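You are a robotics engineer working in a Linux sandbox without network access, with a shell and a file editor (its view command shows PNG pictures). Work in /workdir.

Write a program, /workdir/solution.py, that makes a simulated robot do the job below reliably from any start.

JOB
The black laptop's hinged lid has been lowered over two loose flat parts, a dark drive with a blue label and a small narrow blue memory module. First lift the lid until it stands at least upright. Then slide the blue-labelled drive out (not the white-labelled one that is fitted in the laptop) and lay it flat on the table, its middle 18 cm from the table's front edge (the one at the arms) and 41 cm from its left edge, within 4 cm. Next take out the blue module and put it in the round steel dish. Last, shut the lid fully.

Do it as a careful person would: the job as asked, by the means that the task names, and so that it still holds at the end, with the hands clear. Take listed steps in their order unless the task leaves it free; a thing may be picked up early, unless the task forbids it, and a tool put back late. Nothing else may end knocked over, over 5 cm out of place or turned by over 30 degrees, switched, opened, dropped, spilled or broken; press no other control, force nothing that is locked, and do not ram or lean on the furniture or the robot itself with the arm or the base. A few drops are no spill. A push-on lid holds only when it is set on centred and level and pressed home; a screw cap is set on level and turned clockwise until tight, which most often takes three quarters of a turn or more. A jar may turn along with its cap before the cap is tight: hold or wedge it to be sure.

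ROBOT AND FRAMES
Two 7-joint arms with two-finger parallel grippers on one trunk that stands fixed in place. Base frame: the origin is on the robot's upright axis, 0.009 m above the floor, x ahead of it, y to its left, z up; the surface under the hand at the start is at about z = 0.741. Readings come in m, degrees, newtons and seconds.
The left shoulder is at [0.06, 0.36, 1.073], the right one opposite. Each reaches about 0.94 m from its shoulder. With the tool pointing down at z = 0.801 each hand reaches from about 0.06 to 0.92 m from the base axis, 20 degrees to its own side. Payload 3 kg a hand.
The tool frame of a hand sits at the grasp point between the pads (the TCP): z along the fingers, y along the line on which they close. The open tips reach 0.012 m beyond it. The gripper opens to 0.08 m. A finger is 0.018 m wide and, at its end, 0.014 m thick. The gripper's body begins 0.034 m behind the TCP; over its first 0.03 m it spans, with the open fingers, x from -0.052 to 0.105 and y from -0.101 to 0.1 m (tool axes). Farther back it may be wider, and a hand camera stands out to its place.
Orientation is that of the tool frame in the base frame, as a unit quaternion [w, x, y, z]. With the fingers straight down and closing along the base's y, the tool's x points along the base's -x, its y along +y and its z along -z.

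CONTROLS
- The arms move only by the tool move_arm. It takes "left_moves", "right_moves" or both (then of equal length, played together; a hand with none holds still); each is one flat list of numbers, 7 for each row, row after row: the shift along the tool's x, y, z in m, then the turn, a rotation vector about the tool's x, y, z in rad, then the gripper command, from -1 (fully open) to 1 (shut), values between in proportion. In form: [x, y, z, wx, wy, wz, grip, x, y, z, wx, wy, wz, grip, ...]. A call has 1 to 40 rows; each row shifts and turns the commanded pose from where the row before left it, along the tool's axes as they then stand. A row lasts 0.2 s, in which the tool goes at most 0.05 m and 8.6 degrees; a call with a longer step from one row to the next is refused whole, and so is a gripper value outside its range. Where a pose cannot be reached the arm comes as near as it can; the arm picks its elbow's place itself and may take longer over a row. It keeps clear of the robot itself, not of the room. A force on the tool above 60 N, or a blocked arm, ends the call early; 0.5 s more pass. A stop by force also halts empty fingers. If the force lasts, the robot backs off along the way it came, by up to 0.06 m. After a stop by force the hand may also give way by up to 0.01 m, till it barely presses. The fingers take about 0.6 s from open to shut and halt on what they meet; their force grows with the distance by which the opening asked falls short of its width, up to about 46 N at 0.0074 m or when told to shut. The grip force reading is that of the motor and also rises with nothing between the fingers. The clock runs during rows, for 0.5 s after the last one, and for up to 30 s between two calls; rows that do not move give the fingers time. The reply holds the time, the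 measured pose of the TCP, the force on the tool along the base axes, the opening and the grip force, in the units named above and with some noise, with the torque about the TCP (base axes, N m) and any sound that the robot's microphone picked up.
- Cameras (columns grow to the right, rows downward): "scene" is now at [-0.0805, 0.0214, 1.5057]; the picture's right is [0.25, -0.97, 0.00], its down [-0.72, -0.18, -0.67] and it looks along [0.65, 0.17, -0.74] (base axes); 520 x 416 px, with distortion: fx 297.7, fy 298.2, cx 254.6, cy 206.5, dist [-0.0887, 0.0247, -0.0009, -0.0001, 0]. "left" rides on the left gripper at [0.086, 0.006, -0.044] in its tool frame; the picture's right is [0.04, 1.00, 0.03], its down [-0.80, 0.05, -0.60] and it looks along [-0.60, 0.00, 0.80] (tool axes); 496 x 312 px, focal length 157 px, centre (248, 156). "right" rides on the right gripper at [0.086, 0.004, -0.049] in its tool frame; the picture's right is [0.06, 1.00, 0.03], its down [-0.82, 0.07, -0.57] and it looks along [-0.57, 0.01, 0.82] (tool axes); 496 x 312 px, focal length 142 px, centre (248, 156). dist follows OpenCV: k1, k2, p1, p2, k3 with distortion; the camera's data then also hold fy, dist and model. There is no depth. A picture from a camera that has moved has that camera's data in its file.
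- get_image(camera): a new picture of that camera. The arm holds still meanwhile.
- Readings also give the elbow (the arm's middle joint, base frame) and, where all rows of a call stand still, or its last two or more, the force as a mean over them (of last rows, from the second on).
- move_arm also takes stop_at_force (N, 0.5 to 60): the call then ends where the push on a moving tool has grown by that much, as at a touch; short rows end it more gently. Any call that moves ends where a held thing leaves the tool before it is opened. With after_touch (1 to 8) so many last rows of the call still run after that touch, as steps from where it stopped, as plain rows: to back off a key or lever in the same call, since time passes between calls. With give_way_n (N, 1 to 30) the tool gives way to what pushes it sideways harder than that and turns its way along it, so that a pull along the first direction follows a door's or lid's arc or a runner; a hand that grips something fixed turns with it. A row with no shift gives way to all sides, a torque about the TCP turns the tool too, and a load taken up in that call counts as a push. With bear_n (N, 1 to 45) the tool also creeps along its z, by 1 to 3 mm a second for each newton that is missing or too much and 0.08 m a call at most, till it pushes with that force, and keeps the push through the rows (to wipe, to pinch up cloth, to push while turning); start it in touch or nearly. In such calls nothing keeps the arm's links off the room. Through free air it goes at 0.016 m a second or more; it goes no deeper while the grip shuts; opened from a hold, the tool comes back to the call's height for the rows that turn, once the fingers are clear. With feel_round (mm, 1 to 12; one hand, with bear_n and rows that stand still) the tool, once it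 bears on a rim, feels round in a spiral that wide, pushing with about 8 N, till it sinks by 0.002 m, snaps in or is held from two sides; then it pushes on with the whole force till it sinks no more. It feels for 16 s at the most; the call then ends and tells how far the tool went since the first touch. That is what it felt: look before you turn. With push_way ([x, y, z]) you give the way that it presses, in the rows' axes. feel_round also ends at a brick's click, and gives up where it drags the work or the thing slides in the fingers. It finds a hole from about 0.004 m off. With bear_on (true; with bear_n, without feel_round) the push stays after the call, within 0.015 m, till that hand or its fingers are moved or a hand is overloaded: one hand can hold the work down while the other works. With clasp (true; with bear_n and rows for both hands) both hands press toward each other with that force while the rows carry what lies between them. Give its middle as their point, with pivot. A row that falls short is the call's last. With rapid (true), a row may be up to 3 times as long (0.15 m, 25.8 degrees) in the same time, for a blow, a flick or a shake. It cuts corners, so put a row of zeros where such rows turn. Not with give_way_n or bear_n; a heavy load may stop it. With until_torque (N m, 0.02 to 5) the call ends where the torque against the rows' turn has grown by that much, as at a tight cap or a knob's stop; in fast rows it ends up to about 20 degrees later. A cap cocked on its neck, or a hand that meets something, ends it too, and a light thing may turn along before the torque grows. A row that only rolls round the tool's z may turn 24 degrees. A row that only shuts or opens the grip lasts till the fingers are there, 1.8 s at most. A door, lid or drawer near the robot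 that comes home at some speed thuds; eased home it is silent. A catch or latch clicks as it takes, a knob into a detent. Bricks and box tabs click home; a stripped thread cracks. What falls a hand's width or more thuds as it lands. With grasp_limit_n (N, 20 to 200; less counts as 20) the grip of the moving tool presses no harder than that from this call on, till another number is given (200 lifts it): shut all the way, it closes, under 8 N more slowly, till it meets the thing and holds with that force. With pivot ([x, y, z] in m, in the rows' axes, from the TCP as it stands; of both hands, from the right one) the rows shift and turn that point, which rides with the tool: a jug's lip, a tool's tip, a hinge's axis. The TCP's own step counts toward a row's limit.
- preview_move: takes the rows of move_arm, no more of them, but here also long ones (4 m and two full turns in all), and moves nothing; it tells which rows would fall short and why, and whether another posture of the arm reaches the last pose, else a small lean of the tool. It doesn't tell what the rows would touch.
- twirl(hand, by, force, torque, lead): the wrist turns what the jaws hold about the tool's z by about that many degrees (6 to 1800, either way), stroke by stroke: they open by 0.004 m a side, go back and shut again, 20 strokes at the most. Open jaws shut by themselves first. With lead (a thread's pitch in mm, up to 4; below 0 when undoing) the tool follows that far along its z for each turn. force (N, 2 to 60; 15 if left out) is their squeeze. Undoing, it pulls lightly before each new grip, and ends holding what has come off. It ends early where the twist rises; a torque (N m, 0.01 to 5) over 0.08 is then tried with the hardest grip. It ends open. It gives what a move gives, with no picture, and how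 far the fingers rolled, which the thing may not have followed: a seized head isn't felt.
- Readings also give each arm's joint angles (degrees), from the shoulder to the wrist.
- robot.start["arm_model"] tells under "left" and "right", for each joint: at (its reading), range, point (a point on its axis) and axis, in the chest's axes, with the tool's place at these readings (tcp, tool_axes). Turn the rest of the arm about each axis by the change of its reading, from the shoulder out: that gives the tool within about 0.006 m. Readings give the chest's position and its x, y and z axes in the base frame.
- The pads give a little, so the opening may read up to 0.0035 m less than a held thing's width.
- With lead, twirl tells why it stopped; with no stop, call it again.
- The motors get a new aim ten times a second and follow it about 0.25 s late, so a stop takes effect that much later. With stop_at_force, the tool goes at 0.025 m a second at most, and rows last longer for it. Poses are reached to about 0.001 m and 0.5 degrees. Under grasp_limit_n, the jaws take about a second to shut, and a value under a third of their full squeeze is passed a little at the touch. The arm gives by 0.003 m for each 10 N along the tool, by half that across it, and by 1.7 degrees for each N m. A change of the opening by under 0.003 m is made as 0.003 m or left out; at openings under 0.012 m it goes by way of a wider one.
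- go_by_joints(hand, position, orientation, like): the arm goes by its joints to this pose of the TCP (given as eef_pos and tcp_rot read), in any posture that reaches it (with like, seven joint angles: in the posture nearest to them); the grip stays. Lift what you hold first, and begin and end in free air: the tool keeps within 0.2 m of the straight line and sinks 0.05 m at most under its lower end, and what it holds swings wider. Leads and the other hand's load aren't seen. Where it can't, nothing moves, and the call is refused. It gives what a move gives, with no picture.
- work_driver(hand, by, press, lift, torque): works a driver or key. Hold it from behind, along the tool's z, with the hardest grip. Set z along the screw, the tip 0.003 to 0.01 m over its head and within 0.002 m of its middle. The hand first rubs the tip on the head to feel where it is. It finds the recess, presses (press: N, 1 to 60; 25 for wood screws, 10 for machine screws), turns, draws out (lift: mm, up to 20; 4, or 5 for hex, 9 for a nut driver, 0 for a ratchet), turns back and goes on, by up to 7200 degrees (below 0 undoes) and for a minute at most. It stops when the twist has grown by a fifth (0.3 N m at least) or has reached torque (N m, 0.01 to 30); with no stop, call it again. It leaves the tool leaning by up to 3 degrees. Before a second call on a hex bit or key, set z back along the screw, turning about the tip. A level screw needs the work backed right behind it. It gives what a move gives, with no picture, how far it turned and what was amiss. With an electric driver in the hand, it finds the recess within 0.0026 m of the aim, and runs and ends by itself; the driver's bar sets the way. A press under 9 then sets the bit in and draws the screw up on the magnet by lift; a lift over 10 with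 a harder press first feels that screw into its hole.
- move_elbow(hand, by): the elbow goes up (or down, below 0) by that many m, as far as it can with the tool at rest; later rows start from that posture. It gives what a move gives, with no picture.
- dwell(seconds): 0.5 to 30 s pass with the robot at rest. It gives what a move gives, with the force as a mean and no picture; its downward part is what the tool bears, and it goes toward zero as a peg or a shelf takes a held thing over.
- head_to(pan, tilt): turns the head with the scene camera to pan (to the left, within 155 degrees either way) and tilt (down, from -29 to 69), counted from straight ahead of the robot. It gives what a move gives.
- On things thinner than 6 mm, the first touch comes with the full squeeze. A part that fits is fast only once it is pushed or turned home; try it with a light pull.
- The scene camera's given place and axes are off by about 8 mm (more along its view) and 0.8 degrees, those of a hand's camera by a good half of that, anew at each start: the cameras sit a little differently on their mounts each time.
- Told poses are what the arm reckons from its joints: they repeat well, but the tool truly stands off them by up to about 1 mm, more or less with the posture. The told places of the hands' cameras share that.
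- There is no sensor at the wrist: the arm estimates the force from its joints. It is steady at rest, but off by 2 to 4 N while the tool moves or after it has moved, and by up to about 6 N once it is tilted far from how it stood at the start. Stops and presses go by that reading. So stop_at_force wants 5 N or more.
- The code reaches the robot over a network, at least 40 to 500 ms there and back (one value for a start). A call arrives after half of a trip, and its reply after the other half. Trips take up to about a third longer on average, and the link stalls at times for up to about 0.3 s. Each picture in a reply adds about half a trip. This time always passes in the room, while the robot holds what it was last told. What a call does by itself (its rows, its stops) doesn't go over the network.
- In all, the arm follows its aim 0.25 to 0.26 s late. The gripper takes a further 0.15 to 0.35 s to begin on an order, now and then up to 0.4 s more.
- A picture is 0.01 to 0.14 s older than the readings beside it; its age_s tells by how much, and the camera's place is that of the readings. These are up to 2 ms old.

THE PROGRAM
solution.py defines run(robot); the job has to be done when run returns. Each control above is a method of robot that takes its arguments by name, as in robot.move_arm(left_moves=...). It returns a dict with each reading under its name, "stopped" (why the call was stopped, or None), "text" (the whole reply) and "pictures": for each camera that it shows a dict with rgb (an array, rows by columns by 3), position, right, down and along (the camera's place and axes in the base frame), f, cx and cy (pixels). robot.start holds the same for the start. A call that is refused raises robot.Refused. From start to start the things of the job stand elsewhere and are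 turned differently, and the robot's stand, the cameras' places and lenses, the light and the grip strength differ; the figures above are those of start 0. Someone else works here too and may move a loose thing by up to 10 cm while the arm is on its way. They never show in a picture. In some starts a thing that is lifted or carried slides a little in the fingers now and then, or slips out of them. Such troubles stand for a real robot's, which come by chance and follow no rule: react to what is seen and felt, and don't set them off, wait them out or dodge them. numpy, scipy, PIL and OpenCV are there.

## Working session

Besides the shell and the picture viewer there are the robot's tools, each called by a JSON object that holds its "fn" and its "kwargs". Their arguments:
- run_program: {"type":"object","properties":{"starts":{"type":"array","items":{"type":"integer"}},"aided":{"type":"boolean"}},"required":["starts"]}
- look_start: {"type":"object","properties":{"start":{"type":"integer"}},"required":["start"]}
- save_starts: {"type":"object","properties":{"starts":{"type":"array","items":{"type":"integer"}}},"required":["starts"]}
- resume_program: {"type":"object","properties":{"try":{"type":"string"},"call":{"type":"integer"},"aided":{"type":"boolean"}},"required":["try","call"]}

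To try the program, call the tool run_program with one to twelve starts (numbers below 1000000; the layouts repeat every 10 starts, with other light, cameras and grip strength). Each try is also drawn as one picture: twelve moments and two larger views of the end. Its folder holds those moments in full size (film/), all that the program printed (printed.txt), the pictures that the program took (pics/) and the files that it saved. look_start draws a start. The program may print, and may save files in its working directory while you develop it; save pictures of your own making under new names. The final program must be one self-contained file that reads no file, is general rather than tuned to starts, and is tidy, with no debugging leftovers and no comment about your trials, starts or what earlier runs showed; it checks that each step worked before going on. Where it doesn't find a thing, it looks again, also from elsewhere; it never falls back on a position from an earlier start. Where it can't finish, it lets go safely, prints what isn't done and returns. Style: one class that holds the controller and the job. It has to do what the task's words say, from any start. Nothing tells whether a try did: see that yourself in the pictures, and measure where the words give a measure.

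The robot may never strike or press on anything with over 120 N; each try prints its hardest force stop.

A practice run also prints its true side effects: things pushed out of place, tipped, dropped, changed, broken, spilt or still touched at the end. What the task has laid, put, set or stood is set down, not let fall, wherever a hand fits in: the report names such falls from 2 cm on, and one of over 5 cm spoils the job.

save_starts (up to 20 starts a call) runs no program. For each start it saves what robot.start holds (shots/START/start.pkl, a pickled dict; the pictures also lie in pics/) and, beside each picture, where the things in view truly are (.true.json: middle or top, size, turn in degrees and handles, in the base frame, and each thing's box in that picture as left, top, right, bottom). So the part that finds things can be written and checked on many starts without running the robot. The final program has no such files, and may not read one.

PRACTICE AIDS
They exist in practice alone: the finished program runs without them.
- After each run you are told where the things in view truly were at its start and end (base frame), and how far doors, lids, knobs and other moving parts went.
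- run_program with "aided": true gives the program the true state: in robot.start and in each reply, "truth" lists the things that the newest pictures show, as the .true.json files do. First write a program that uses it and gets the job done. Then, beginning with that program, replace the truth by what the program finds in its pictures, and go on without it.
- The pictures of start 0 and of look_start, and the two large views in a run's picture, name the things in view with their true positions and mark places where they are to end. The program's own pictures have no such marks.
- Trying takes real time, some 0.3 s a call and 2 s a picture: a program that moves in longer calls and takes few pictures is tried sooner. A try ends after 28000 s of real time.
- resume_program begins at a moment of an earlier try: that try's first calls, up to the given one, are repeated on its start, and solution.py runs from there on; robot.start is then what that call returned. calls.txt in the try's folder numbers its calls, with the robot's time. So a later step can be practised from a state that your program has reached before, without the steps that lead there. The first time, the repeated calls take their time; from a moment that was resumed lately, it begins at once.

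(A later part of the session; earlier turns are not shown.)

```bash
cd /workdir && cat solution.py | sed -n 1,560p
```

```text
"""Open the laptop, take out the loose drive and the blue memory module, and shut the lid again.

The laptop is light and its hinge can be stiff, so one hand pins the base while the other works the
lid. Things are found by fitting their shapes to the pictures; heights are found by touch.
Lengths are in m and angles in degrees, all in the robot's base frame.
"""
from itertools import product
from types import SimpleNamespace

import cv2
import numpy as np
from scipy import ndimage
from scipy.optimize import least_squares
from scipy.spatial.transform import Rotation

UP = np.array([0.0, 0.0, 1.0])

# The robot.
SIDE = {"left": 1, "right": -1}
SHOULDER = {hand: np.array([0.06, 0.36 * side, 1.073]) for hand, side in SIDE.items()}
TIP = 0.012                                         # from the TCP to the finger tips
WRIST = 0.21                                        # from the TCP back to the wrist
FOLDED = 0.31                                       # the arm cannot fold the wrist closer to the shoulder
OPEN = 0.08
CREEP = 0.0012                                      # length of a row where a touch is expected
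GIVE = 0.0004                                       # how far a finger gives way for each newton
USUAL_POSTURE = [15, 25, 0, 110, -20, 35, -45]
CAMERA_UP_POSTURE = [20, 20, 15, 125, -110, 45, -35]
ROUGH_TABLE_HEIGHT = 0.741                          # used until the table has been touched

# The things. Outlines are boxes: from and to along [away from the hinge, left, thickness].
HINGE_HEIGHT = 0.017
BASE_DEPTH, RIM_HEIGHT = 0.1984, 0.014
LID_LENGTH, LID_THICKNESS, HALF_WIDTH = 0.195, 0.0062, 0.150
SHUT_HEIGHT = HINGE_HEIGHT + LID_THICKNESS
BASE_BOX = np.array([[0.0, -HALF_WIDTH, 0.002], [BASE_DEPTH, HALF_WIDTH, RIM_HEIGHT]])
LID_BOX = np.array([[0.002, -HALF_WIDTH, 0.0], [LID_LENGTH, HALF_WIDTH, LID_THICKNESS]])
DISH_RADIUS, DISH_HEIGHT, DISH_FLOOR = 0.058, 0.022, 0.004
DISH_PROFILE = (0.038, 0.049, 0.062), (DISH_FLOOR, DISH_HEIGHT, DISH_HEIGHT)      # radii, with a margin, and heights
BY_DISH = 0.1                                       # a part this close to the dish's middle may lean on its rim
# blue, blue_share: size of the blue area, and how much of it is blue at the least;
# seat: height of what the part lies on in the laptop;
# lowest: how far down the finger tips may go there without taking hold of what is fitted below;
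# release: the opening with which it is let go, small enough for the fingers not to wedge in the dish.
DRIVE = SimpleNamespace(name="drive", blue=(0.080, 0.060), blue_share=0.35, width=0.070, thickness=0.007,
                        seat=0.010, lowest=0.0112, opening=OPEN, release=OPEN, squeeze=40, within=0.02)
MODULE = SimpleNamespace(name="module", blue=(0.068, 0.022), blue_share=0.06, width=0.022, thickness=0.002,
                         seat=0.007, lowest=0.0, opening=0.036, release=0.03, squeeze=25, within=0.021)

# The job.
DRIVE_FROM_FRONT, DRIVE_FROM_LEFT = 0.18, 0.41
NEARLY_SHUT, HALF_OPEN, UPRIGHT, WIDE_OPEN = 30, 48, 90, 100
PIN_FORCE = 45
# Where the base is pinned: hooked over the front rim, or on the bare floor just behind it.
RIM = SimpleNamespace(from_hinge=0.196, height=0.015, lean=55, opening=OPEN)
FLOOR = SimpleNamespace(from_hinge=0.167, height=0.006, lean=42, opening=0.016)


# ---------------------------------------------------------------- geometry

def unit(vector):
    return vector / np.linalg.norm(vector)


def between(first, second, angle):
    """The direction that lies `angle` from `first` toward `second`, which is square to it."""
    return first * np.cos(np.radians(angle)) + second * np.sin(np.radians(angle))


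def heading(angle):
    return np.array([np.cos(np.radians(angle)), np.sin(np.radians(angle)), 0.0])


def bearing(vector):
    return np.degrees(np.arctan2(vector[1], vector[0]))


def nearest_yaw(yaw, wanted):
    """Of the two ways along a line, the one nearer to `wanted`."""
    return wanted + (yaw - wanted + 90) % 180 - 90


def easiest_yaw(hand, place, yaw):
    return nearest_yaw(yaw, bearing(place - SHOULDER[hand]) - 15 * SIDE[hand])


def apart(first, second):
    """The distance between two places, seen from above."""
    return np.hypot(first[0] - second[0], first[1] - second[1])


def tool_axes(fingers, closing):
    return np.column_stack([np.cross(closing, fingers), closing, fingers])


def pointing_down(yaw, lean=0):
    """Tool axes with the camera looking toward `yaw` and the fingers leaning that way."""
    return tool_axes(between(-UP, heading(yaw), lean), heading(yaw + 90))


def within_fold(hand, position, axes):
    """Tool axes for a place close to the shoulder: tipped just enough to keep the wrist farther out."""
    lacking = np.clip(FOLDED - apart(position - WRIST * axes[:, 2], SHOULDER[hand]), 0, WRIST / 2)
    tipping = np.arcsin(lacking / WRIST) * unit(np.cross(UP, position - SHOULDER[hand]))
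    return Rotation.from_rotvec(tipping).as_matrix() @ axes


def level_grid(centre, span, cell):
    steps = np.arange(-span, span, cell)
    x, y = np.meshgrid(steps, steps)
    return centre + np.stack([x, y, 0 * x], -1)


def enclosing_rectangle(points):
    """Middle, (length, width) and yaw of the smallest rectangle round level points."""
    middle, size, yaw = cv2.minAreaRect((1000 * points[:, :2]).astype(np.float32))
    return np.array(middle) / 1000, np.sort(size)[::-1] / 1000, yaw + 90 * (size[1] > size[0])


# ---------------------------------------------------------------- pictures

def make_view(picture):
    """A white-balanced picture with its camera and its colour classes."""
    rgb = cv2.GaussianBlur(np.asarray(picture["rgb"], np.float32), (0, 0), 0.6) + 1
    pale = rgb[(np.ptp(rgb, axis=2) < 0.3 * rgb.max(axis=2)) & (rgb.max(axis=2) < 235)]
    white = np.median(pale[pale.sum(1) >= np.percentile(pale.sum(1), 90)], axis=0)
    r, g, b = (rgb * white.mean() / white).transpose(2, 0, 1)
    redness = (r - g) / (r + g + 30)
    glare_or_purple = (r > 0.7 * white.mean()) | (redness > 0.025)
    return SimpleNamespace(
        r=r, g=g, b=b, white=white.mean(), redness=redness,
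        wood=(redness > 0.11) & (r - b > 0.2 * (r + b + 30)),
        blueness=np.minimum(2.5 * (b - g) / (b + g + 30), (b - r) / (b + r + 30)) * ~glare_or_purple,
        place=np.array(picture["position"]),
        axes=np.array([picture["right"], picture["down"], picture["along"]]),
        focal=np.array([picture["f"], picture.get("fy", picture["f"])]),
        centre=np.array([picture["cx"], picture["cy"]]) - 0.5,
        lens=picture.get("dist", np.zeros(5)))


def remounted(view, tool, error):
    """The view with its camera shifted (m) and turned (rad) by `error`, given in the tool's axes."""
    turn = Rotation.from_rotvec(tool @ error[3:]).as_matrix()
    return SimpleNamespace(**{**vars(view), "place": view.place + tool @ error[:3], "axes": view.axes @ turn.T})


def project(view, points):
    local = (points - view.place) @ view.axes.T
    depth = np.maximum(local[..., 2], 1e-4)
    x, y = local[..., 0] / depth, local[..., 1] / depth
    k1, k2, p1, p2, k3 = view.lens
    rr = np.minimum(x * x + y * y, 2.5)
    radial = 1 + rr * (k1 + rr * (k2 + rr * k3))
    bent = [x * radial + 2 * p1 * x * y + p2 * (rr + 2 * x * x), y * radial + 2 * p2 * x * y + p1 * (rr + 2 * y * y)]
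    return np.stack(bent, -1) * view.focal + view.centre


def sample(image, pixels):
    pixels = np.clip(pixels, -100, 10000).astype(np.float32)
    return cv2.remap(np.asarray(image, np.float32), pixels, None, cv2.INTER_LINEAR)


def project_edges(view, points, along, outward):
    """Pixels of points on edges, their outward normals in the picture, and which are in view."""
    pixels = project(view, points)
    tangents = project(view, points + 1e-4 * along) - pixels
    normals = tangents[:, ::-1] * [1, -1] / (np.linalg.norm(tangents, axis=1, keepdims=True) + 1e-12)
    normals *= np.sign((normals * (project(view, points + 1e-4 * outward) - pixels)).sum(1, keepdims=True))
    return pixels, normals, ((pixels > 3) & (pixels < np.array(view.r.shape[::-1]) - 4)).all(1)


def fit_outline(outline, guess, spread, contrast, inside, outside, reaches):
    """Adjust parameters until outline(parameters) lies on the picture's edges.

    An edge is where `contrast` rises from class `inside` to class `outside`; it is sought within each of
    `reaches` (pixels) in turn. Returns the parameters, the points that lie on an edge and those in view.
    """
    change = np.zeros(len(guess))
    for reach in reaches:
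        pixels, normals, visible = outline(guess + change * spread)
        offsets = np.arange(-reach - 3, reach + 3.1, 0.25)
        across = pixels[:, None] + offsets[:, None] * normals[:, None]
        rise = ndimage.gaussian_filter1d(sample(contrast, across), 4, order=1, mode="nearest")[:, 12:-12]
        rise *= (sample(inside, across)[:, :-24] > 0.5) & (sample(outside, across)[:, 24:] > 0.5)
        offset = offsets[12 + rise.argmax(1)]
        found = visible & (rise.max(1) > 0.5) & (np.abs(offset) < reach)
        edges = pixels + offset[:, None] * normals

        def misses(candidate):
            return ((outline(guess + candidate * spread)[0] - edges) * normals).sum(1)

        def cost(candidate):
            miss = misses(candidate)[found] / max(0.6, reach / 5)
            return np.r_[2 * np.sign(miss) * np.sqrt(np.log1p(miss ** 2)), candidate]

        change = least_squares(cost, change, max_nfev=15).x
    return guess + change * spread, found & (np.abs(misses(change)) < 1.5), visible


def best_match(marks, grid, template, yaws):
    """Score, place and yaw at which template(along, across) best matches marks on a level grid."""
    cell = grid[0, 1, 0] - grid[0, 0, 0]
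    steps = cell * np.arange(-round(0.085 / cell), round(0.085 / cell) + 1)
    x, y = np.meshgrid(steps, steps)
    matches = []
    for yaw in yaws:
        kernel = template(between(x, y, yaw), between(y, -x, yaw))
        scores = cv2.filter2D(marks, -1, kernel / kernel[kernel > 0].sum(), borderType=cv2.BORDER_CONSTANT)
        matches.append((scores.max(), grid.reshape(-1, 3)[scores.argmax()], yaw))
    return max(matches, key=lambda match: match[0])


# ---------------------------------------------------------------- finding things (None: not found)

def find_mount_error(view, position, tool):
    """How a hand camera sits off its told place, from the open finger tips seen against the table."""
    edges = [[[0.009, side * y, 0.0097], [0, 1, 0], [0, 0, 1]]
             for side in (-1, 1) for y in np.linspace(0.042, 0.051, 10)]
    edges += [[[0.009, side * 0.0538, z], [0, 0, 1], [0, side, 0]]
              for side in (-1, 1) for z in np.linspace(-0.002, 0.007, 10)]
    points, along, outward = np.array(edges).transpose(1, 0, 2) @ tool.T
    error, on_edge, _ = fit_outline(
        lambda error: project_edges(remounted(view, tool, error), position + points, along, outward),
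        np.zeros(6), np.repeat([0.004, 0.006], 3), view.r - view.b, ~view.wood, view.wood, (26, 16, 8, 3))
    return error if on_edge.reshape(4, -1).sum(1).min() >= 6 else None


def table_top(view):
    """The table's pixels, told strictly from a brownish floor."""
    return view.redness > 0.7 * np.percentile(view.redness, 95)


def find_table_roughly(view, height):
    """x, y and yaw of the table's front left corner."""
    grid = level_grid(np.array([0.65, 0.1, height]), 0.6, 0.004)
    top = ndimage.binary_opening(sample(table_top(view), project(view, grid)) > 0.5, iterations=3)
    labels, count = ndimage.label(top)
    if count == 0:
        return None
    points = grid[labels == 1 + np.bincount(labels.ravel())[1:].argmax()]
    yaw = (enclosing_rectangle(points)[2] + 45) % 90 - 45
    deep, left = heading(yaw), heading(yaw + 90)
    return np.r_[((points @ deep).min() * deep + (points @ left).max() * left)[:2], yaw]


def fit_table(view, guess, height):
    """The table's front left corner, from its two edges seen from above."""
    steps = np.linspace(0.05, 0.5, 30)[:, None]

    def outline(corner):
        deep, left = np.tile(heading(corner[2]), (30, 1)), np.tile(heading(corner[2] + 90), (30, 1))
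        points = np.r_[corner[:2], height] + np.r_[-steps * left, steps * deep]
        return project_edges(view, points, np.r_[left, deep], np.r_[-deep, left])

    top = table_top(view)
    corner, on_edge, _ = fit_outline(outline, guess, np.array([0.05, 0.05, 5]), view.g - view.r, top, ~top, (40, 12, 4))
    return corner if on_edge.reshape(2, -1).sum(1).min() >= 12 else None


def find_bare_spot(view, near):
    """A place on the table with room round it for the open fingers."""
    grid = level_grid(near, 0.25, 0.005)
    bare = ndimage.binary_closing(sample(table_top(view), project(view, grid)) > 0.5)
    room = np.minimum(0.005 * ndimage.distance_transform_edt(bare), 0.14)
    return grid.reshape(-1, 3)[(room - 0.2 * np.linalg.norm(grid - near, axis=2)).argmax()]


# Points on the long edges of a unit box, the edges' directions, and the normals of the faces beside them.
BOX_EDGES = np.array(
    [[[u, a, b], [1, 0, 0], [0, 2 * a - 1, 0], [0, 0, 2 * b - 1]]
     for u in np.linspace(0.08, 0.92, 16) for a in (0, 1) for b in (0, 1)]
    + [[[a, u, b], [0, 1, 0], [2 * a - 1, 0, 0], [0, 0, 2 * b - 1]]
       for u in np.linspace(0.05, 0.95, 24) for a in (0, 1) for b in (0, 1)]).transpose(1, 0, 2)


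def laptop_boxes(laptop, height):
    """Origin, axes and box of base and lid, for a laptop given as x and y of the hinge, yaw and lid angle."""
    foot, front, left = np.r_[laptop[:2], height], -heading(laptop[2]), heading(laptop[2] + 90)
    lid_axes = np.array([between(front, UP, laptop[3]), left, between(front, UP, laptop[3] + 90)])
    return (foot, np.array([front, left, UP]), BASE_BOX), (foot + HINGE_HEIGHT * UP, lid_axes, LID_BOX)


def laptop_outline(view, laptop, height):
    """The edges of base and lid that are seen against the background."""
    base, lid = laptop_boxes(laptop, height)
    shares, along, face, next_face = BOX_EDGES
    pieces = []
    for (origin, axes, box), (other_origin, other_axes, other_box) in ((base, lid), (lid, base)):
        points = origin + (box[0] + shares * (box[1] - box[0])) @ axes
        rays = points - view.place
        pixels, normals, visible = project_edges(view, points, along @ axes, (face + next_face) @ axes)
        on_contour = (rays * (face @ axes)).sum(1) * (rays * (next_face @ axes)).sum(1) < 0
        walls = other_box + [[-0.003, 0, -0.004], [0, 0, 0.004]] - other_axes @ (view.place - other_origin)
        crossings = walls[:, None] / (rays @ other_axes.T + 1e-12)
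        past_other = crossings.min(0).max(1) > crossings.max(0).min(1)
        pieces.append((pixels, normals, visible & on_contour & past_other))
    return [np.concatenate(piece) for piece in zip(*pieces)]


def fit_laptop(view, guess, height, lid_spread):
    """The laptop near a guess, and the share of its outline that lies on edges in the picture."""
    laptop, on_edge, visible = fit_outline(
        lambda laptop: laptop_outline(view, laptop, height), guess, np.array([0.02, 0.02, 8, lid_spread]),
        view.r - 0.7 * view.b, ~view.wood & (view.r < 0.75 * view.white), view.wood | (view.r > 0.6 * view.white),
        (14, 6, 3))
    return laptop, on_edge.sum() / max(visible.sum(), 60)


def search_laptop(view, around, height, span, turn, lid_angles):
    """The laptop anywhere within `span` and `turn` of x, y and yaw in `around`.

    A lid seen edge on leaves the outline of a shut one, but does not hide the green board.
    """
    dark = np.where(~view.wood & (view.g < 0.5 * view.white), 1.0, -1.0)
    green = (view.redness < -0.1) & (view.g > view.b)

    def cover(origin, axes, box):
        corners = np.int32(project(view, origin + np.array(list(product(*box.T))) @ axes).clip(-3000, 3000).round())
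        return cv2.fillConvexPoly(np.zeros(dark.shape, np.uint8), cv2.convexHull(corners), 1) > 0

    def covered_dark(laptop):
        base, lid = (cover(*box) for box in laptop_boxes(laptop, height))
        return dark[base | lid].sum() - 3 * np.count_nonzero(green & lid)

    def with_best_lid(base):
        return max((np.r_[base[:3], lid] for lid in lid_angles), key=covered_dark)

    shifts = np.arange(-span, span + 0.01, 0.03)
    guesses = [with_best_lid(around[:3] + change) for change in product(shifts, shifts, range(-turn, turn + 1, 15))]
    guesses.sort(key=covered_dark, reverse=True)
    fits = []
    while guesses and len(fits) < 8:
        rough, _ = fit_laptop(view, guesses[0], height, 10)
        fits.append(fit_laptop(view, with_best_lid(rough), height, 5))
        guesses = [guess for guess in guesses if apart(guess, guesses[0]) > 0.02]
    laptop, share = max(fits, key=lambda fit: fit[1])
    return laptop if share > 0.55 else None


def find_dish(view, around, span):
    """The dish's middle; `around` lies at the height of its rim."""
    def template(x, y):
        return np.where(np.hypot(x, y) < DISH_RADIUS, 1.0, -1.0 * (np.hypot(x, y) < 1.42 * DISH_RADIUS))

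    def rim(circle):
        outward = np.array([heading(angle) for angle in range(0, 360, 6)])
        return project_edges(view, np.r_[circle[:2], around[2]] + circle[2] * outward, np.cross(UP, outward), outward)

    grid = level_grid(around, span, 0.002)
    steel = np.where(view.wood, -1.0, (view.r > 0.22 * view.white) & (view.blueness < 0.1))
    score, middle, _ = best_match(sample(steel, project(view, grid)), grid, template, [0])
    circle, on_edge, _ = fit_outline(rim, np.r_[middle[:2], DISH_RADIUS], np.array([0.01, 0.01, 0.001]),
                                     100 * view.redness, ~view.wood, view.wood, (10, 3))
    if score < 0.85 or on_edge.mean() < 0.35 or abs(circle[2] / DISH_RADIUS - 1) > 0.1:
        return None
    return np.r_[circle[:2], around[2]]


def find_part(view, part, around, span, others):
    """Middle and yaw of a part's blue area, away from the `others`; `around` lies at the height of its top."""
    def beyond(along, across):
        return np.maximum(0.5 * (np.abs(along) - part.blue[0] / 2), np.abs(across) - part.blue[1] / 2)

    def template(along, across):
        outside = beyond(along, across)
        return (outside < 0.001) - 2.5 * ((outside > 0.005) & (outside < 0.018))

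    def gap(points, middle, yaw):
        return beyond((points - middle) @ heading(yaw), (points - middle) @ heading(yaw + 90))

    def misfit(rectangle):
        return np.abs(np.log(rectangle[1] / part.blue + 1e-6)).max()

    grid = level_grid(around, span, 0.002)
    blue = sample(np.clip(view.blueness / 0.1 - 0.7, 0, 1), project(view, grid))
    blue[np.linalg.norm(grid - view.place, axis=2) > 0.31] = 0          # too far off to be told from other things
    for other in others:
        blue[np.linalg.norm(grid - other, axis=2) < 0.06] = 0
    for _ in range(4):
        score, middle, yaw = best_match(blue, grid, template, range(0, 180, 5))
        if score < 0.04:
            break
        patch = level_grid(middle, 0.07, 0.0005)
        blueness = ndimage.grey_opening(sample(view.blueness, project(view, patch)), 4)
        near = blueness * (gap(patch, middle, yaw) < 0.009)
        areas = [patch[near > least] for least in (0.2, 0.15, 0.1, 0.06) if near.max() > least]
        best = min(map(enclosing_rectangle, areas), key=misfit, default=None)
        if best is not None and misfit(best) < 0.3:
            found = np.r_[best[0], around[2]], best[2]
            inside, border = gap(patch, *found) < 0, np.abs(gap(patch, *found) - 0.007) < 0.002
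            seen_not_blue = (blueness < 0.1) & (sample(np.ones_like(view.r), project(view, patch)) > 0.5)
            if np.mean(blueness[inside] > 0.1) > part.blue_share and np.mean(seen_not_blue[border]) > 0.8:
                return found
        blue[np.linalg.norm(grid - middle, axis=2) < 0.045] = 0
    return None


class LaptopJob:
    """The controller and the job. A step that cannot be done raises RuntimeError."""

    def __init__(self, robot):
        self.robot = robot
        self.readings = robot.start
        self.opening = {hand: OPEN for hand in SIDE}
        self.mount_error = {}
        self.table = ROUGH_TABLE_HEIGHT
        self.laptop = None                          # x and y of the hinge's middle, yaw, lid angle
        self.dish = None
        self.drive_goal = None
        self.seen_at = {}
        self.held = None                            # which hand holds which part, and how

    # ------------------------------------------------------------ controller

    def pose(self, hand):
        w, x, y, z = self.readings[hand + "_tcp_rot"]
        return np.array(self.readings[hand + "_eef_pos"]), Rotation.from_quat([x, y, z, w]).as_matrix()

    def force(self, hand):
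        return np.array(self.readings[hand + "_ft_force"])

    def tip_height(self, hand):
        return self.pose(hand)[0][2] - TIP - self.table

    def above(self, place, height):
        return np.array([place[0], place[1], self.table + height])

    def rows(self, hand, poses, step=0.045, turn_step=8):
        """Rows of move_arm that lead the hand in straight lines through (position, axes) poses."""
        position, axes = self.pose(hand)
        rows = []
        for target, target_axes in poses:
            shift = target - position
            turn = Rotation.from_matrix(axes.T @ within_fold(hand, target, target_axes)).as_rotvec()
            count = 1 + int(max(np.linalg.norm(shift) / step, np.degrees(np.linalg.norm(turn)) / turn_step))
            for _ in range(count):
                rows.append([*(axes.T @ shift / count), *(turn / count), 1 - 2 * self.opening[hand] / OPEN])
                axes = axes @ Rotation.from_rotvec(turn / count).as_matrix()
            position = target
        return np.array(rows)

    def play(self, hand, rows, **options):
        """Run rows; returns why they were stopped, or None."""
        for first in range(0, len(rows), 40):
            moves = {hand + "_moves": rows[first:first + 40].ravel().tolist()}
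            self.readings = self.robot.move_arm(**moves, **options)
            if self.readings["stopped"]:
                return self.readings["stopped"]
        return None

    def move(self, hand, *poses, step=0.045, **options):
        return self.play(hand, self.rows(hand, poses, step), **options)

    def shift(self, hand, by, step=0.02, **options):
        position, axes = self.pose(hand)
        return self.move(hand, (position + by, axes), step=step, **options)

    def stand(self, hand, count, **options):
        return self.play(hand, np.tile([0, 0, 0, 0, 0, 0, 1 - 2 * self.opening[hand] / OPEN], (count, 1)), **options)

    def travel(self, hand, *poses, step=0.045):
        """Move through free air and make sure of having arrived."""
        stopped = self.move(hand, *poses, step=step)
        if not stopped and np.linalg.norm(self.pose(hand)[0] - poses[-1][0]) > 0.003:
            stopped = self.move(hand, poses[-1], step=0.02)
        if stopped or np.linalg.norm(self.pose(hand)[0] - poses[-1][0]) > 0.02:
            raise RuntimeError(f"the {hand} hand did not get where it had to ({stopped or 'out of reach'})")

    def change_posture(self, hand, pose, posture):
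        """Take up a posture at a pose or, where the arm finds no way there, higher and more to its own side."""
        x, y, z, w = Rotation.from_matrix(pose[1]).as_quat().tolist()
        for aside, higher in ((0, 0), (0.06, 0.03), (0.12, 0), (0, 0.08), (0.2, 0.08)):
            position = pose[0] + [0, aside * SIDE[hand], higher]
            try:
                self.readings = self.robot.go_by_joints(
                    hand=hand, position=position.tolist(), orientation=[w, x, y, z], like=posture)
            except self.robot.Refused:
                continue
            if self.readings["stopped"]:
                raise RuntimeError(f"the {hand} arm was stopped ({self.readings['stopped']})")
            return
        raise RuntimeError(f"the {hand} arm found no way to turn its hand over")

    def touch_down(self, hand, lowest, force=6):
        """Lower the finger tips slowly, to the height `lowest` at most; tells whether they met something.

        The force reading wanders, so a stop counts only if the next one comes at the same height.
        """
        last_stop = np.inf
        for _ in range(6):
            stopped = self.shift(hand, (lowest - self.tip_height(hand)) * UP, step=CREEP, stop_at_force=force)
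            if not stopped or "left the tool" in stopped:
                return self.tip_height(hand) > last_stop - 0.001
            if self.tip_height(hand) > last_stop - 0.001:
                break
            last_stop = self.tip_height(hand)
        return True

    def grip(self, hand, opening, **options):
        self.opening[hand] = opening
        self.stand(hand, 4, **options)

    def rest_pose(self, hand):
        return self.above([0.42, 0.40 * SIDE[hand]], 0.33), pointing_down(0)

    def rest(self, hand):
        """Rise, and go to the hand's own side, out of the other's way and the scene camera's view."""
        position, axes = self.pose(hand)
        if np.linalg.norm(position - self.rest_pose(hand)[0]) > 0.02:
            self.opening[hand] = OPEN
            risen = np.r_[position[0] - 0.03, position[1], max(position[2], self.table + 0.15)]
            self.travel(hand, (risen, axes), self.rest_pose(hand))

    def look(self, camera):
        view = make_view(self.robot.get_image(camera=camera)["pictures"][camera])
        if camera in self.mount_error:
            view = remounted(view, self.pose(camera)[1], self.mount_error[camera])
        return view

    # ------------------------------------------------------------ getting to know the table

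    def survey(self):
        for hand in SIDE:
            self.rest(hand)
        view, corner = self.look_over_table()
        spot = find_bare_spot(view, self.on_table(corner, DRIVE_FROM_FRONT, DRIVE_FROM_LEFT))
        self.feel_table("right", spot)
        self.calibrate_camera("right", spot)
        self.rest("right")
        self.calibrate_camera("left", spot)
        self.measure_table_edges("left", corner)

    def on_table(self, corner, from_front, from_left, height=0.0):
        return self.above(corner, height) + from_front * heading(corner[2]) - from_left * heading(corner[2] + 90)

    def look_over_table(self):
        """Rough places of laptop and dish; returns the view and the table's corner."""
        for pan, tilt in ((8, 50), (18, 42), (-4, 46)):
            self.robot.head_to(pan=pan, tilt=tilt)
            view = self.look("scene")
            corner = find_table_roughly(view, self.table)
            if corner is None:
                continue
            around = np.r_[self.on_table(corner, 0.5, 0.38)[:2], corner[2]]
            self.laptop = search_laptop(view, around, self.table, 0.27, 45, [15])
            self.dish = find_dish(view, self.on_table(corner, 0.35, 0.35, DISH_HEIGHT), 0.4)
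            if self.laptop is not None and self.dish is not None:
                return view, corner
        raise RuntimeError("the table, the laptop and the dish were not all found")

    def feel_table(self, hand, spot):
        down = pointing_down(0)
        self.travel(hand, (self.above(spot, 0.15), down), (self.above(spot, 0.035 + TIP), down))
        if not self.touch_down(hand, -0.03):
            raise RuntimeError("the table was not felt")
        self.table += self.tip_height(hand)

    def calibrate_camera(self, hand, spot):
        self.travel(hand, (self.above(spot, 0.1), pointing_down(0)))
        for height, yaw in ((0.05, 0), (0.07, 20), (0.045, -20), (0.09, 0)):
```

```bash
cd /workdir && cat solution.py | sed -n 560,1100p
```

```text
        for height, yaw in ((0.05, 0), (0.07, 20), (0.045, -20), (0.09, 0)):
            self.travel(hand, (self.above(spot, height), pointing_down(yaw)))
            error = find_mount_error(self.look(hand), *self.pose(hand))
            if error is not None:
                self.mount_error[hand] = error
                return
        raise RuntimeError(f"the {hand} camera did not make out its fingers")

    def measure_table_edges(self, hand, guess):
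        for from_front, from_left, height in ((0.13, 0.2, 0.28), (0.08, 0.14, 0.34), (0.16, 0.25, 0.36)):
            self.travel(hand, (self.on_table(guess, from_front, from_left, height), pointing_down(guess[2], -25)))
            view = self.look(hand)
            corner = fit_table(view, guess, self.table)
            if corner is not None:
                self.drive_goal = self.on_table(corner, DRIVE_FROM_FRONT, DRIVE_FROM_LEFT)
                self.see_dish(view)
                return
        raise RuntimeError("the table's edges were not found")

    def see_dish(self, view):
        dish = find_dish(view, self.above(self.dish, DISH_HEIGHT), 0.22)
        if dish is not None:
            self.dish = dish
        return dish is not None

    # ------------------------------------------------------------ the laptop

    def on_laptop(self, from_hinge, to_left, height):
        yaw = self.laptop[2]
        return self.above(self.laptop, height) - from_hinge * heading(yaw) + to_left * heading(yaw + 90)

    def from_hinge(self, place):
        return (self.on_laptop(0, 0, 0) - place) @ heading(self.laptop[2])

    def in_laptop(self, place, margin=0.0):
        aside = (place - self.on_laptop(0, 0, 0)) @ heading(self.laptop[2] + 90)
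        return abs(aside) < HALF_WIDTH + margin and 0 < self.from_hinge(place) < BASE_DEPTH + margin

    def near_and_far_hand(self):
        return sorted(SIDE, key=lambda hand: apart(SHOULDER[hand], self.on_laptop(0, 0.1 * SIDE[hand], 0)))

    def ready_pose(self, hand):
        """Above and beside the laptop on the hand's side: clear of the lid, with the whole laptop in view."""
        return self.on_laptop(0.18, 0.27 * SIDE[hand], 0.27), self.lid_pose(hand, 0, 0, 15)[1]

    def lid_pose(self, hand, angle, overlap, lean, aside=0.065, outside=False, away=0.0):
        """The open hand astride the lid's free edge, `aside` from its middle, with the lid at `angle`.

        The lower finger reaches `overlap` under the edge or, with `outside`, the upper one over it. The hand
        comes in at a slant from its own side, so that it acts close to the hand that pins the base.
        """
        back, left = heading(self.laptop[2]), heading(self.laptop[2] + 90)
        fingers, upper = between(-UP, back, lean), between(-UP, back, lean + 90)
        along_lid = between(-back, UP, angle)
        sign = 1 if outside else -1
        edge = self.on_laptop(0, aside * SIDE[hand], HINGE_HEIGHT) + LID_LENGTH * along_lid
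        edge += outside * LID_THICKNESS * between(-back, UP, angle + 90)
        edge_on_pad = sign * (lean + angle - 90) > 0
        tip = edge + overlap * (fingers if edge_on_pad else -along_lid)
        fingers = between(fingers, -SIDE[hand] * left, 24)
        return tip - (TIP + away) * fingers - sign * OPEN / 2 * upper, tool_axes(fingers, SIDE[hand] * upper)

    def inspect_laptop(self):
        """Measure the laptop's place and lid angle afresh; leaves the near hand ready, the far one at rest."""
        near, far = self.near_and_far_hand()
        self.rest(far)
        for nearer, higher in ((0.0, 0.0), (0.05, 0.05), (0.14, -0.04), (0.1, 0.1)):
            position, axes = self.ready_pose(near)
            self.opening[near] = OPEN
            self.travel(near, (position - nearer * heading(self.laptop[2]) + higher * UP, axes))
            view = self.look(near)
            laptop = search_laptop(view, self.laptop, self.table, 0.03, 0, range(0, 121, 8))
            if laptop is None:
                laptop = search_laptop(view, self.laptop, self.table, 0.12, 30, range(0, 121, 12))
            if laptop is not None:
                self.laptop = laptop
                return near, far
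        raise RuntimeError("the laptop was not found again")

    def confirm_laptop(self, hand):
        """Refine the laptop's place from close by; tells whether it still stands where it was."""
        laptop, share = fit_laptop(self.look(hand), self.laptop, self.table, 0.3)
        if share < 0.25 or apart(laptop, self.laptop) > 0.015 or abs(laptop[2] - self.laptop[2]) > 4:
            return False
        self.laptop[:3] = laptop[:3]
        return True

    def pin(self, hand, spot):
        """Reach in low, camera on top, and keep the fingers pressed on the base; tells whether they are."""
        def over_base(from_hinge, height, lean=spot.lean):
            back, left = heading(self.laptop[2]), heading(self.laptop[2] + 90)
            toward_other_hand = Rotation.from_rotvec(np.radians(3) * SIDE[hand] * back).as_matrix()
            axes = toward_other_hand @ tool_axes(between(-UP, back, lean), -left)
            return self.on_laptop(from_hinge, 0, TIP + height), axes

        self.change_posture(hand, over_base(0.3, 0.18, RIM.lean), CAMERA_UP_POSTURE)
        self.travel(hand, over_base(0.246, 0.045))
        if not self.confirm_laptop(hand):
            return False
        self.opening[hand] = spot.opening
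        way_in = over_base(spot.from_hinge + 0.005, 0.028), over_base(spot.from_hinge, spot.height + 0.008)
        self.travel(hand, *way_in, step=0.015)
        if not self.touch_down(hand, spot.height - 0.012) or abs(self.tip_height(hand) - spot.height) > 0.005:
            return False
        return not self.bear_down(hand, PIN_FORCE, bear_on=True)

    def bear_down(self, hand, force, **options):
        way = self.pose(hand)[1].T @ between(-UP, -heading(self.laptop[2]), 12)
        return self.stand(hand, 10, bear_n=force, push_way=way.tolist(), **options)

    def unpin(self, hand):
        """Take the load off the arm, which has given under it, and draw the fingers out over the rim."""
        back = heading(self.laptop[2])
        if self.force(hand)[2] > 15:
            self.bear_down(hand, 5)
        for _ in range(5):
            if self.tip_height(hand) > RIM_HEIGHT + 0.007:
                break
            self.shift(hand, 0.01 * UP, step=0.005)
        self.shift(hand, 0.005 * UP - 0.05 * back)
        self.shift(hand, 0.03 * UP - 0.06 * back, step=0.04)
        self.shift(hand, 0.12 * UP + 0.12 * SIDE[hand] * heading(self.laptop[2] + 90), step=0.04)
        self.opening[hand] = OPEN
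        self.change_posture(hand, self.rest_pose(hand), USUAL_POSTURE)

    def ease(self, hand):
        """Give way to the force on the hand until little of it is left."""
        for _ in range(4):
            if np.linalg.norm(self.force(hand)) > 9:
                self.shift(hand, GIVE * self.force(hand), step=0.008)

    def swing_lid(self, hand, pinning, pose_at, start, end):
        """Lead the lid from one angle to another, and on by as much as the arms give under the load.

        Tells whether it got there; it stops should the base get away from the pinning hand.
        """
        pinned_at = self.pose(pinning)[0]
        rows = self.rows(hand, [pose_at(angle) for angle in np.linspace(start, end, 8)], step=0.008)
        for piece in np.array_split(rows, 1 + len(rows) // 8):
            if self.play(hand, piece) or self.pose(pinning)[0][2] < pinned_at[2] - 0.005:
                self.ease(hand)
                return False
        way = between(UP, heading(self.laptop[2]), end)
        for _ in range(3):
            lag = (pose_at(end)[0] - self.pose(hand)[0] + self.pose(pinning)[0] - pinned_at) @ way
            if abs(lag) < 0.004 or self.shift(hand, np.clip(lag, -0.03, 0.03) * way, step=0.008):
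                break
        self.ease(hand)
        return True

    def leave_lid(self, hand, outside=False):
        """Take the finger off the lid, draw the hand back along its fingers and go to the ready pose."""
        position, axes = self.pose(hand)
        eased = position + (0.012 if outside else -0.012) * SIDE[hand] * axes[:, 1]
        self.move(hand, (eased, axes), (eased - 0.05 * axes[:, 2], axes), step=0.015)
        self.travel(hand, self.ready_pose(hand))

    def raise_lid(self, near, far):
        """Raise the lid half way by its corner, beside the pinning hand, and then on from nearer its middle.

        At first the finger draws out as it goes, so its drag lifts; later it slides in and holds the hinge down.
        """
        def under_lid(angle, aside=0.065, away=0.0):
            overlap = np.interp(angle, [10, HALF_OPEN, WIDE_OPEN], [0.02, 0.012, 0.016])
            lean = np.interp(angle, [10, HALF_OPEN, WIDE_OPEN], [47, 45, 54])
            return self.lid_pose(near, angle, overlap, lean, aside, away=away)

        def under_corner(angle, away=0.0):
            return under_lid(angle, 0.125, away)

        start = self.laptop[3] - 5
        strokes = [(under_lid, start, WIDE_OPEN)]
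        if start < HALF_OPEN - 8:
            strokes = [(under_corner, start, HALF_OPEN), (under_lid, HALF_OPEN - 6, WIDE_OPEN)]
        if self.pin(far, RIM):
            first_hold = strokes[0][0]
            self.travel(near, first_hold(start, away=0.06))
            if not self.move(near, first_hold(start), stop_at_force=10):
                for stroke in strokes:
                    if not self.swing_lid(near, far, *stroke):
                        break
            self.leave_lid(near)
        self.unpin(far)

    def open_lid(self):
        for tries_left in range(5, -1, -1):
            near, far = self.inspect_laptop()
            if self.laptop[3] > UPRIGHT + (3 if tries_left > 2 else 1):
                return
            if tries_left:
                self.raise_lid(near, far)
        raise RuntimeError(f"the lid stands at only {self.laptop[3]:.0f} degrees")

    def lower_lid(self, near, far, spot, aside, end):
        """Pin the base at `spot` and draw the lid down to the angle `end`; tells whether it got there."""
        def on_lid(angle, away=0.0):
            lean = np.interp(angle, [15, 45, 70], [5, 12, 40])
            return self.lid_pose(near, angle, 0.013, lean, aside, outside=True, away=away)

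        start = self.laptop[3]
        if self.pin(far, spot):
            self.travel(near, on_lid(start + 8, away=0.05))
            self.move(near, on_lid(start + 8), step=0.012)
            if self.swing_lid(near, far, on_lid, start, end):
                self.laptop[3] = end
            self.leave_lid(near, outside=True)
        self.unpin(far)
        return self.laptop[3] == end

    def press_lid(self, hand):
        """Press the nearly shut lid at its edge until it gives no more; tells whether it then lies on the base."""
        def over_edge(angle, height):
            from_hinge, risen, _ = LID_LENGTH * heading(angle)
            place = self.on_laptop(from_hinge - 0.006, 0.06 * SIDE[hand], SHUT_HEIGHT + risen + TIP + height)
            return place, pointing_down(self.laptop[2])

        self.opening[hand] = 0.0
        self.travel(hand, *[over_edge(max(self.laptop[3], 0), height) for height in (0.08, 0.025)])
        self.move(hand, over_edge(max(self.laptop[3], 2), 0), over_edge(2, 0), step=0.004)
        self.move(hand, over_edge(0, -0.002), step=CREEP)
        for _ in range(10):
            before = self.tip_height(hand)
            if np.linalg.norm(self.force(hand)) > 50:
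                break
            self.shift(hand, -0.003 * UP, step=CREEP)
            if before - 0.001 < self.tip_height(hand) < SHUT_HEIGHT + 0.003:
                break
        shut = -0.005 < self.tip_height(hand) - SHUT_HEIGHT < 0.003
        self.shift(hand, 0.09 * UP)
        return shut

    def shut_lid(self):
        """A steep lid would tip the base but for a pin on its floor; a lower one leaves room only on the rim."""
        for _ in range(7):
            near, far = self.inspect_laptop()
            if self.laptop[3] > HALF_OPEN + 14 and not self.lower_lid(near, far, FLOOR, 0.07, HALF_OPEN + 4):
                continue
            if self.laptop[3] > NEARLY_SHUT:
                self.lower_lid(near, far, RIM, 0.125, NEARLY_SHUT - 8)
            elif self.press_lid(near):
                self.inspect_laptop()
                if self.laptop[3] < NEARLY_SHUT / 3:
                    return
        raise RuntimeError(f"the lid did not go home; it stands at about {self.laptop[3]:.0f} degrees")

    # ------------------------------------------------------------ the loose parts

    def goal(self, part):
        """Where a part is to lie. The drive gives way a little to a dish that stands close to its place."""
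        if part is MODULE:
            return self.above(self.dish, 0)
        from_dish = self.drive_goal - self.above(self.dish, 0)
        return self.drive_goal + unit(from_dish) * np.clip(0.13 - np.linalg.norm(from_dish), 0, 0.02)

    def top_of(self, part, place):
        """The middle of the part's top, were it to lie at this place; near a rim it leans on that."""
        seat = np.interp(apart(place, self.dish), [0.012, 0.04, BY_DISH], [DISH_FLOOR, 0.8 * DISH_HEIGHT, 0])
        if self.in_laptop(place, 0.03):
            seat = np.interp(self.from_hinge(place) - BASE_DEPTH, [-0.03, 0, 0.03], [part.seat, RIM_HEIGHT, 0])
        return self.above(place, seat + part.thickness)

    def hand_for(self, part, place):
        """The hand that best reaches a place and the part's goal; the other one makes way."""
        hand, other = sorted(SIDE, key=lambda h: apart(SHOULDER[h], place) + 0.2 * apart(SHOULDER[h], self.goal(part)))
        self.rest(other)
        return hand

    def clear_of_lid(self, place, height):
        """A point over a place, or far enough in front of it for the hand to turn there."""
        return self.above(place, height) - max(0.0, 0.19 - self.from_hinge(place)) * heading(self.laptop[2])

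    def viewpoint(self, place, height):
        """A pose from which to look at a place; what may lean on the dish is looked at from straight above."""
        yaw = self.laptop[2]
        if apart(place, self.dish) < BY_DISH:
            return self.clear_of_lid(place + 0.055 * heading(yaw), height + 0.02), pointing_down(yaw, -10)
        return self.clear_of_lid(place, height), pointing_down(yaw)

    def others(self, part):
        return [place for name, place in self.seen_at.items() if name != part.name]

    def see_part(self, hand, part, around, span):
        """Place and yaw of a part, or None. Where it should lie in or by the dish, that has to be seen, too."""
        view = self.look(hand)
        dish_seen = self.see_dish(view)
        found = find_part(view, part, self.top_of(part, around), span, self.others(part))
        if found is None:
            return None
        if apart(found[0], self.dish) < BY_DISH and not dish_seen:
            self.seek_dish(hand)
        if abs(self.top_of(part, found[0])[2] - found[0][2]) > 0.001:
            found = find_part(view, part, self.top_of(part, found[0]), 0.09, self.others(part)) or found
        self.seen_at[part.name] = found[0]
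        return found

    def seek_dish(self, hand):
        """Look for the dish from higher up, round where it last stood."""
        yaw = self.laptop[2]
        for ahead, height in ((0.0, 0.24), (-0.05, 0.3), (0.08, 0.3)):
            self.travel(hand, (self.clear_of_lid(self.dish + ahead * heading(yaw), height), pointing_down(yaw, -25)))
            if self.see_dish(self.look(hand)):
                return
        raise RuntimeError("the dish was not found again")

    def seek(self, part):
        """Look for a part round where it last was, then over the laptop and the table; gives place and yaw."""
        def round_about(place, radius, height):
            return [(place + radius * heading(self.laptop[2] + way), height) for way in (180, 0, -90, 90)]

        last = self.seen_at.get(part.name)
        looks = [] if last is None else [(last, 0.08), *round_about(last, 0.06, 0.08)]
        looks += [(self.on_laptop(0.11, to_left, 0), 0.12) for to_left in (0, 0.07, -0.07)]
        looks += [(self.on_laptop(0.2, 0, 0), 0.08), (self.on_laptop(0.29, 0, 0), 0.15)]
        looks += round_about(self.goal(part), 0.09, 0.13)
        for place, height in looks:
            hand = self.hand_for(part, place)
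            self.travel(hand, self.viewpoint(place, 0.15), self.viewpoint(place, height))
            found = self.see_part(hand, part, place, 0.22)
            if found is not None:
                return found
        raise RuntimeError(f"the {part.name} was not found")

    def grasp_pose(self, place, yaw, lean, height):
        """The hand astride a part that lies along `yaw`, with the finger tips at `height`."""
        axes = pointing_down(yaw, lean)
        return self.above(place - TIP * axes[:, 2], height + TIP), axes

    def lean_to_reach(self, hand, place, yaw):
        """The least lean along the part with which the hand reaches it with some reserve."""
        farther = place + 0.006 * unit(self.above(place, 0) - self.above(SHOULDER[hand], 0))
        for lean in range(0, 26, 5):
            rows = self.rows(hand, [self.grasp_pose(farther, yaw, lean, height) for height in (0.05, 0)], 1, 180)
            if "fall short" not in self.robot.preview_move(**{hand + "_moves": rows.ravel().tolist()})["text"]:
                break
        return lean

    def dish_under(self, place, yaw, alongs, acrosses):
        """The greatest height of the dish under points along and across a line through a place."""
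        radii = [apart(place + along * heading(yaw) + side * across * heading(yaw + 90), self.dish)
                 for along, across, side in product(alongs, acrosses, (-1, 1))]
        return np.interp(radii, *DISH_PROFILE, right=0).max()

    def dish_under_fingers(self, part, place, yaw):
        return self.dish_under(place, yaw, (-0.009, 0, 0.009), np.linspace(part.width / 2, part.opening / 2 + 0.014, 4))

    def holds(self, part, place, yaw):
        """How far along a part, from its middle, the fingers get down beside it: the choices, best first."""
        alongs = np.linspace(-0.5, 0.5, 15) * part.blue[0]
        ground = np.array([self.dish_under(place, yaw, [along], [0]) for along in alongs])
        middle, slope = min(((ground - slope * alongs).max(), slope) for slope in np.linspace(-0.7, 0.7, 29))

        def blocked(finger):
            return self.in_laptop(finger, 0.011) or any(apart(finger, other) < 0.055 for other in self.others(part))

        def depth(along):
            point, aside = place + along * heading(yaw), (part.opening / 2 + 0.007) * heading(yaw + 90)
            if not self.in_laptop(place, 0.02) and (blocked(point + aside) or blocked(point - aside)):
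                return -RIM_HEIGHT
            lowest = self.dish_under_fingers(part, point, yaw)
            return min(middle + slope * along - lowest, 0.004 if lowest <= DISH_FLOOR else 0.002)

        choices = sorted((0, 0, -0.014, 0.014, -0.024, 0.024), key=depth, reverse=True)
        return [along for along in choices if depth(along) > -0.001]

    def pick(self, hand, part, place, yaw, misses):
        """Aim by the hand camera and pinch the part; after misses, at other points along it."""
        holds = self.holds(part, place, yaw)
        along = holds[misses % len(holds)]
        self.opening[hand] = part.opening
        self.travel(hand, (self.clear_of_lid(place, 0.11), pointing_down(yaw)))
        lean = self.lean_to_reach(hand, place + along * heading(yaw), yaw)
        if apart(place, self.dish) > BY_DISH:       # this slanted look misjudges a part that leans
            self.travel(hand, self.grasp_pose(place, yaw, lean, 0.045))
            found = self.see_part(hand, part, place, 0.16)
            if found is not None and apart(found[0], place) < 0.015 and abs(nearest_yaw(found[1], yaw) - yaw) < 12:
                place, yaw = found[0], nearest_yaw(found[1], yaw)
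            elif misses < 2:                        # after that, the look from farther off has to do
                return False
        point = place + along * heading(yaw)
        self.travel(hand, *[self.grasp_pose(point, yaw, lean, height) for height in (0.045, 0.026)], step=0.01)
        lowest = part.lowest if self.in_laptop(place) else -0.006
        if self.dish_under_fingers(part, point, yaw) > DISH_FLOOR:      # pressed on its rim, the dish would tip
            lowest = self.dish_under_fingers(part, point, yaw) + 0.001
        self.touch_down(hand, lowest)
        self.grip(hand, 0.0, grasp_limit_n=part.squeeze)
        self.held = SimpleNamespace(hand=hand, part=part, lean=lean, along=along, yaw=yaw)
        self.seen_at[part.name] = place
        if not self.still_holding():
            self.grip(hand, max(part.release, min(self.readings[hand + "_grip_width"] + 0.006, OPEN)))
        return self.held is not None

    def still_holding(self):
        if self.held and abs(self.readings[self.held.hand + "_grip_width"] - self.held.part.width) > 0.005:
            self.held = None
        return self.held is not None

    def carry_to(self, place, yaw, height=DISH_HEIGHT + 0.011):
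        """Carry the held part, level, over a place; tells whether it is still in the fingers."""
        held = self.held
        pose = self.grasp_pose(place + held.along * heading(yaw), yaw, held.lean, height)
        if self.move(held.hand, pose, step=0.015):
            self.stand(held.hand, 3)
        self.seen_at[held.part.name] = self.pose(held.hand)[0] - held.along * heading(yaw)
        return self.still_holding()

    def carry(self, hand, part):
        """Slide the part out low over the laptop's front rim and bring it, end first, over its goal."""
        place, back = self.seen_at[part.name], heading(self.laptop[2])
        if self.in_laptop(place):
            outside = place - (BASE_DEPTH + 0.04 - self.from_hinge(place)) * back
            if not (self.carry_to(place, self.held.yaw, RIM_HEIGHT + 0.009) and self.carry_to(outside, self.laptop[2])):
                return False
            place = outside
        elif not self.carry_to(place, self.held.yaw):
            return False
        yaw = easiest_yaw(hand, place, bearing(place - self.goal(part)))
        self.held.along *= 2 / 3                    # keeps both the fingers and the far end off the dish's wall
        for _ in range(5):
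            aim = self.goal(part)
            if not self.carry_to(aim, yaw):
                return False
            if not self.see_dish(self.look(hand)) and part is MODULE:
                if not self.carry_to(place, yaw):   # back, so that the arm does not hide the dish
                    return False
                self.see_dish(self.look("scene"))
            elif apart(aim, self.goal(part)) < 0.015:
                return self.carry_to(self.goal(part), yaw)
        raise RuntimeError("the dish was not found again")

    def drag(self, hand, part, place):
        """Under the shut finger tips, draw a part along the table, away from what stands too close beside it."""
        nearest = min([self.dish, *self.others(part)], key=lambda thing: apart(place, thing))
        way = heading(bearing(place - nearest))
        if self.from_hinge(place) - BASE_DEPTH < apart(place, nearest) - DISH_RADIUS:
            way = -heading(self.laptop[2])
        yaw = easiest_yaw(hand, place, bearing(way))
        self.opening[hand] = 0.0
        self.travel(hand, *[self.grasp_pose(place + 0.009 * way, yaw, 0, height) for height in (0.06, 0.028)])
        self.touch_down(hand, -0.006)
        if self.tip_height(hand) < part.thickness + 0.005:
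            self.shift(hand, 0.04 * way, step=0.005, bear_n=6)
        self.seen_at[part.name] = self.pose(hand)[0]

    def clings(self, hand, part, below):
        """Whether a part that was let go at `below` has come up again on one of the open fingers."""
        position, axes = self.pose(hand)
        view = self.look(hand)
        return (find_part(view, part, self.top_of(part, below), 0.07, []) is None
                and find_part(view, part, position + (TIP - part.thickness) * axes[:, 2], 0.07, []) is not None)

    def set_down(self, hand, part):
        """Set the held part down and let go. Should it cling to a pad, set it down again and rock it off."""
        self.touch_down(hand, -0.006)
        self.shift(hand, 0.001 * UP)                # so that the opening fingers do not drag the dish
        self.grip(hand, part.release)
        self.held = None
        position, axes = self.pose(hand)
        for rock in (5, 9, 13):
            self.move(hand, (position + 0.065 * UP, axes), step=0.02)
            if not self.clings(hand, part, position):
                break
            self.move(hand, (position + 0.01 * UP, axes), step=0.02)
            self.touch_down(hand, -0.006)
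            turns = Rotation.from_euler("y", [[rock], [-rock], [0]], degrees=True).as_matrix()
            self.move(hand, *[(position + 0.001 * UP, axes @ turn) for turn in turns])

    def bring(self, part):
        """Bring a part to its goal, taking it up anew wherever it slips, until it is seen to lie there."""
        misses = 0
        for _ in range(16):
            place, yaw = self.seek(part)
            if apart(place, self.goal(part)) < part.within:
                return
            if apart(place, self.dish) < BY_DISH:
                place, yaw = self.seek(part)        # now from straight above
            hand = self.hand_for(part, place)
            yaw = easiest_yaw(hand, place, yaw)
            if not self.holds(part, place, yaw):
                if part is MODULE and apart(place, self.dish) < 0.04:   # it lies inside, along the dish's wall
                    return
                self.drag(hand, part, place)
            elif self.pick(hand, part, place, yaw, misses):
                misses = 0
                if self.carry(hand, part):
                    self.set_down(hand, part)
            else:
                misses += 1
            self.shift(hand, (0.07 - self.tip_height(hand)) * UP)
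            self.opening[hand] = OPEN
        raise RuntimeError(f"the {part.name} could not be brought to its place")

    def check_parts(self):
        for part in (DRIVE, MODULE):
            self.bring(part)

    # ------------------------------------------------------------ the job

    def withdraw(self, hand):
        """From wherever the work has stopped: set down what the hand holds, and draw it away."""
        if self.held and self.held.hand == hand:
            self.set_down(hand, self.held.part)
        position, axes = self.pose(hand)
        if self.laptop is not None and self.in_laptop(position, 0.01) and self.tip_height(hand) < 0.02:
            self.unpin(hand)
        elif apart(position, self.rest_pose(hand)[0]) > 0.02:
            self.shift(hand, -0.08 * axes[:, 2])
            self.shift(hand, (0.28 - self.tip_height(hand)) * UP - 0.05 * heading(0))
            self.change_posture(hand, self.rest_pose(hand), USUAL_POSTURE)

    def let_go(self):
        for hand in sorted(SIDE, key=self.tip_height, reverse=True):
            try:
                self.withdraw(hand)
            except (RuntimeError, self.robot.Refused) as trouble:
                print(f"The {hand} hand stays above the table: {trouble}")

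    def run(self):
        steps = [("find the things", self.survey),
                 ("open the lid", self.open_lid),
                 ("lay the drive on the table", lambda: self.bring(DRIVE)),
                 ("put the module in the dish", lambda: self.bring(MODULE)),
                 ("shut the lid", self.shut_lid),
                 ("check that both parts still lie in their places", self.check_parts),
                 ("draw the hands back", lambda: [self.rest(hand) for hand in SIDE])]
        for done, (_, step) in enumerate(steps):
            try:
                step()
            except (RuntimeError, self.robot.Refused) as trouble:
                print(f"Stopped: {trouble}. Not done: {'; '.join(name for name, _ in steps[done:])}.")
                self.let_go()
                return
        print("Done: the drive lies on the table, the module is in the dish and the lid is shut.")


def run(robot):
    LaptopJob(robot).run()
```

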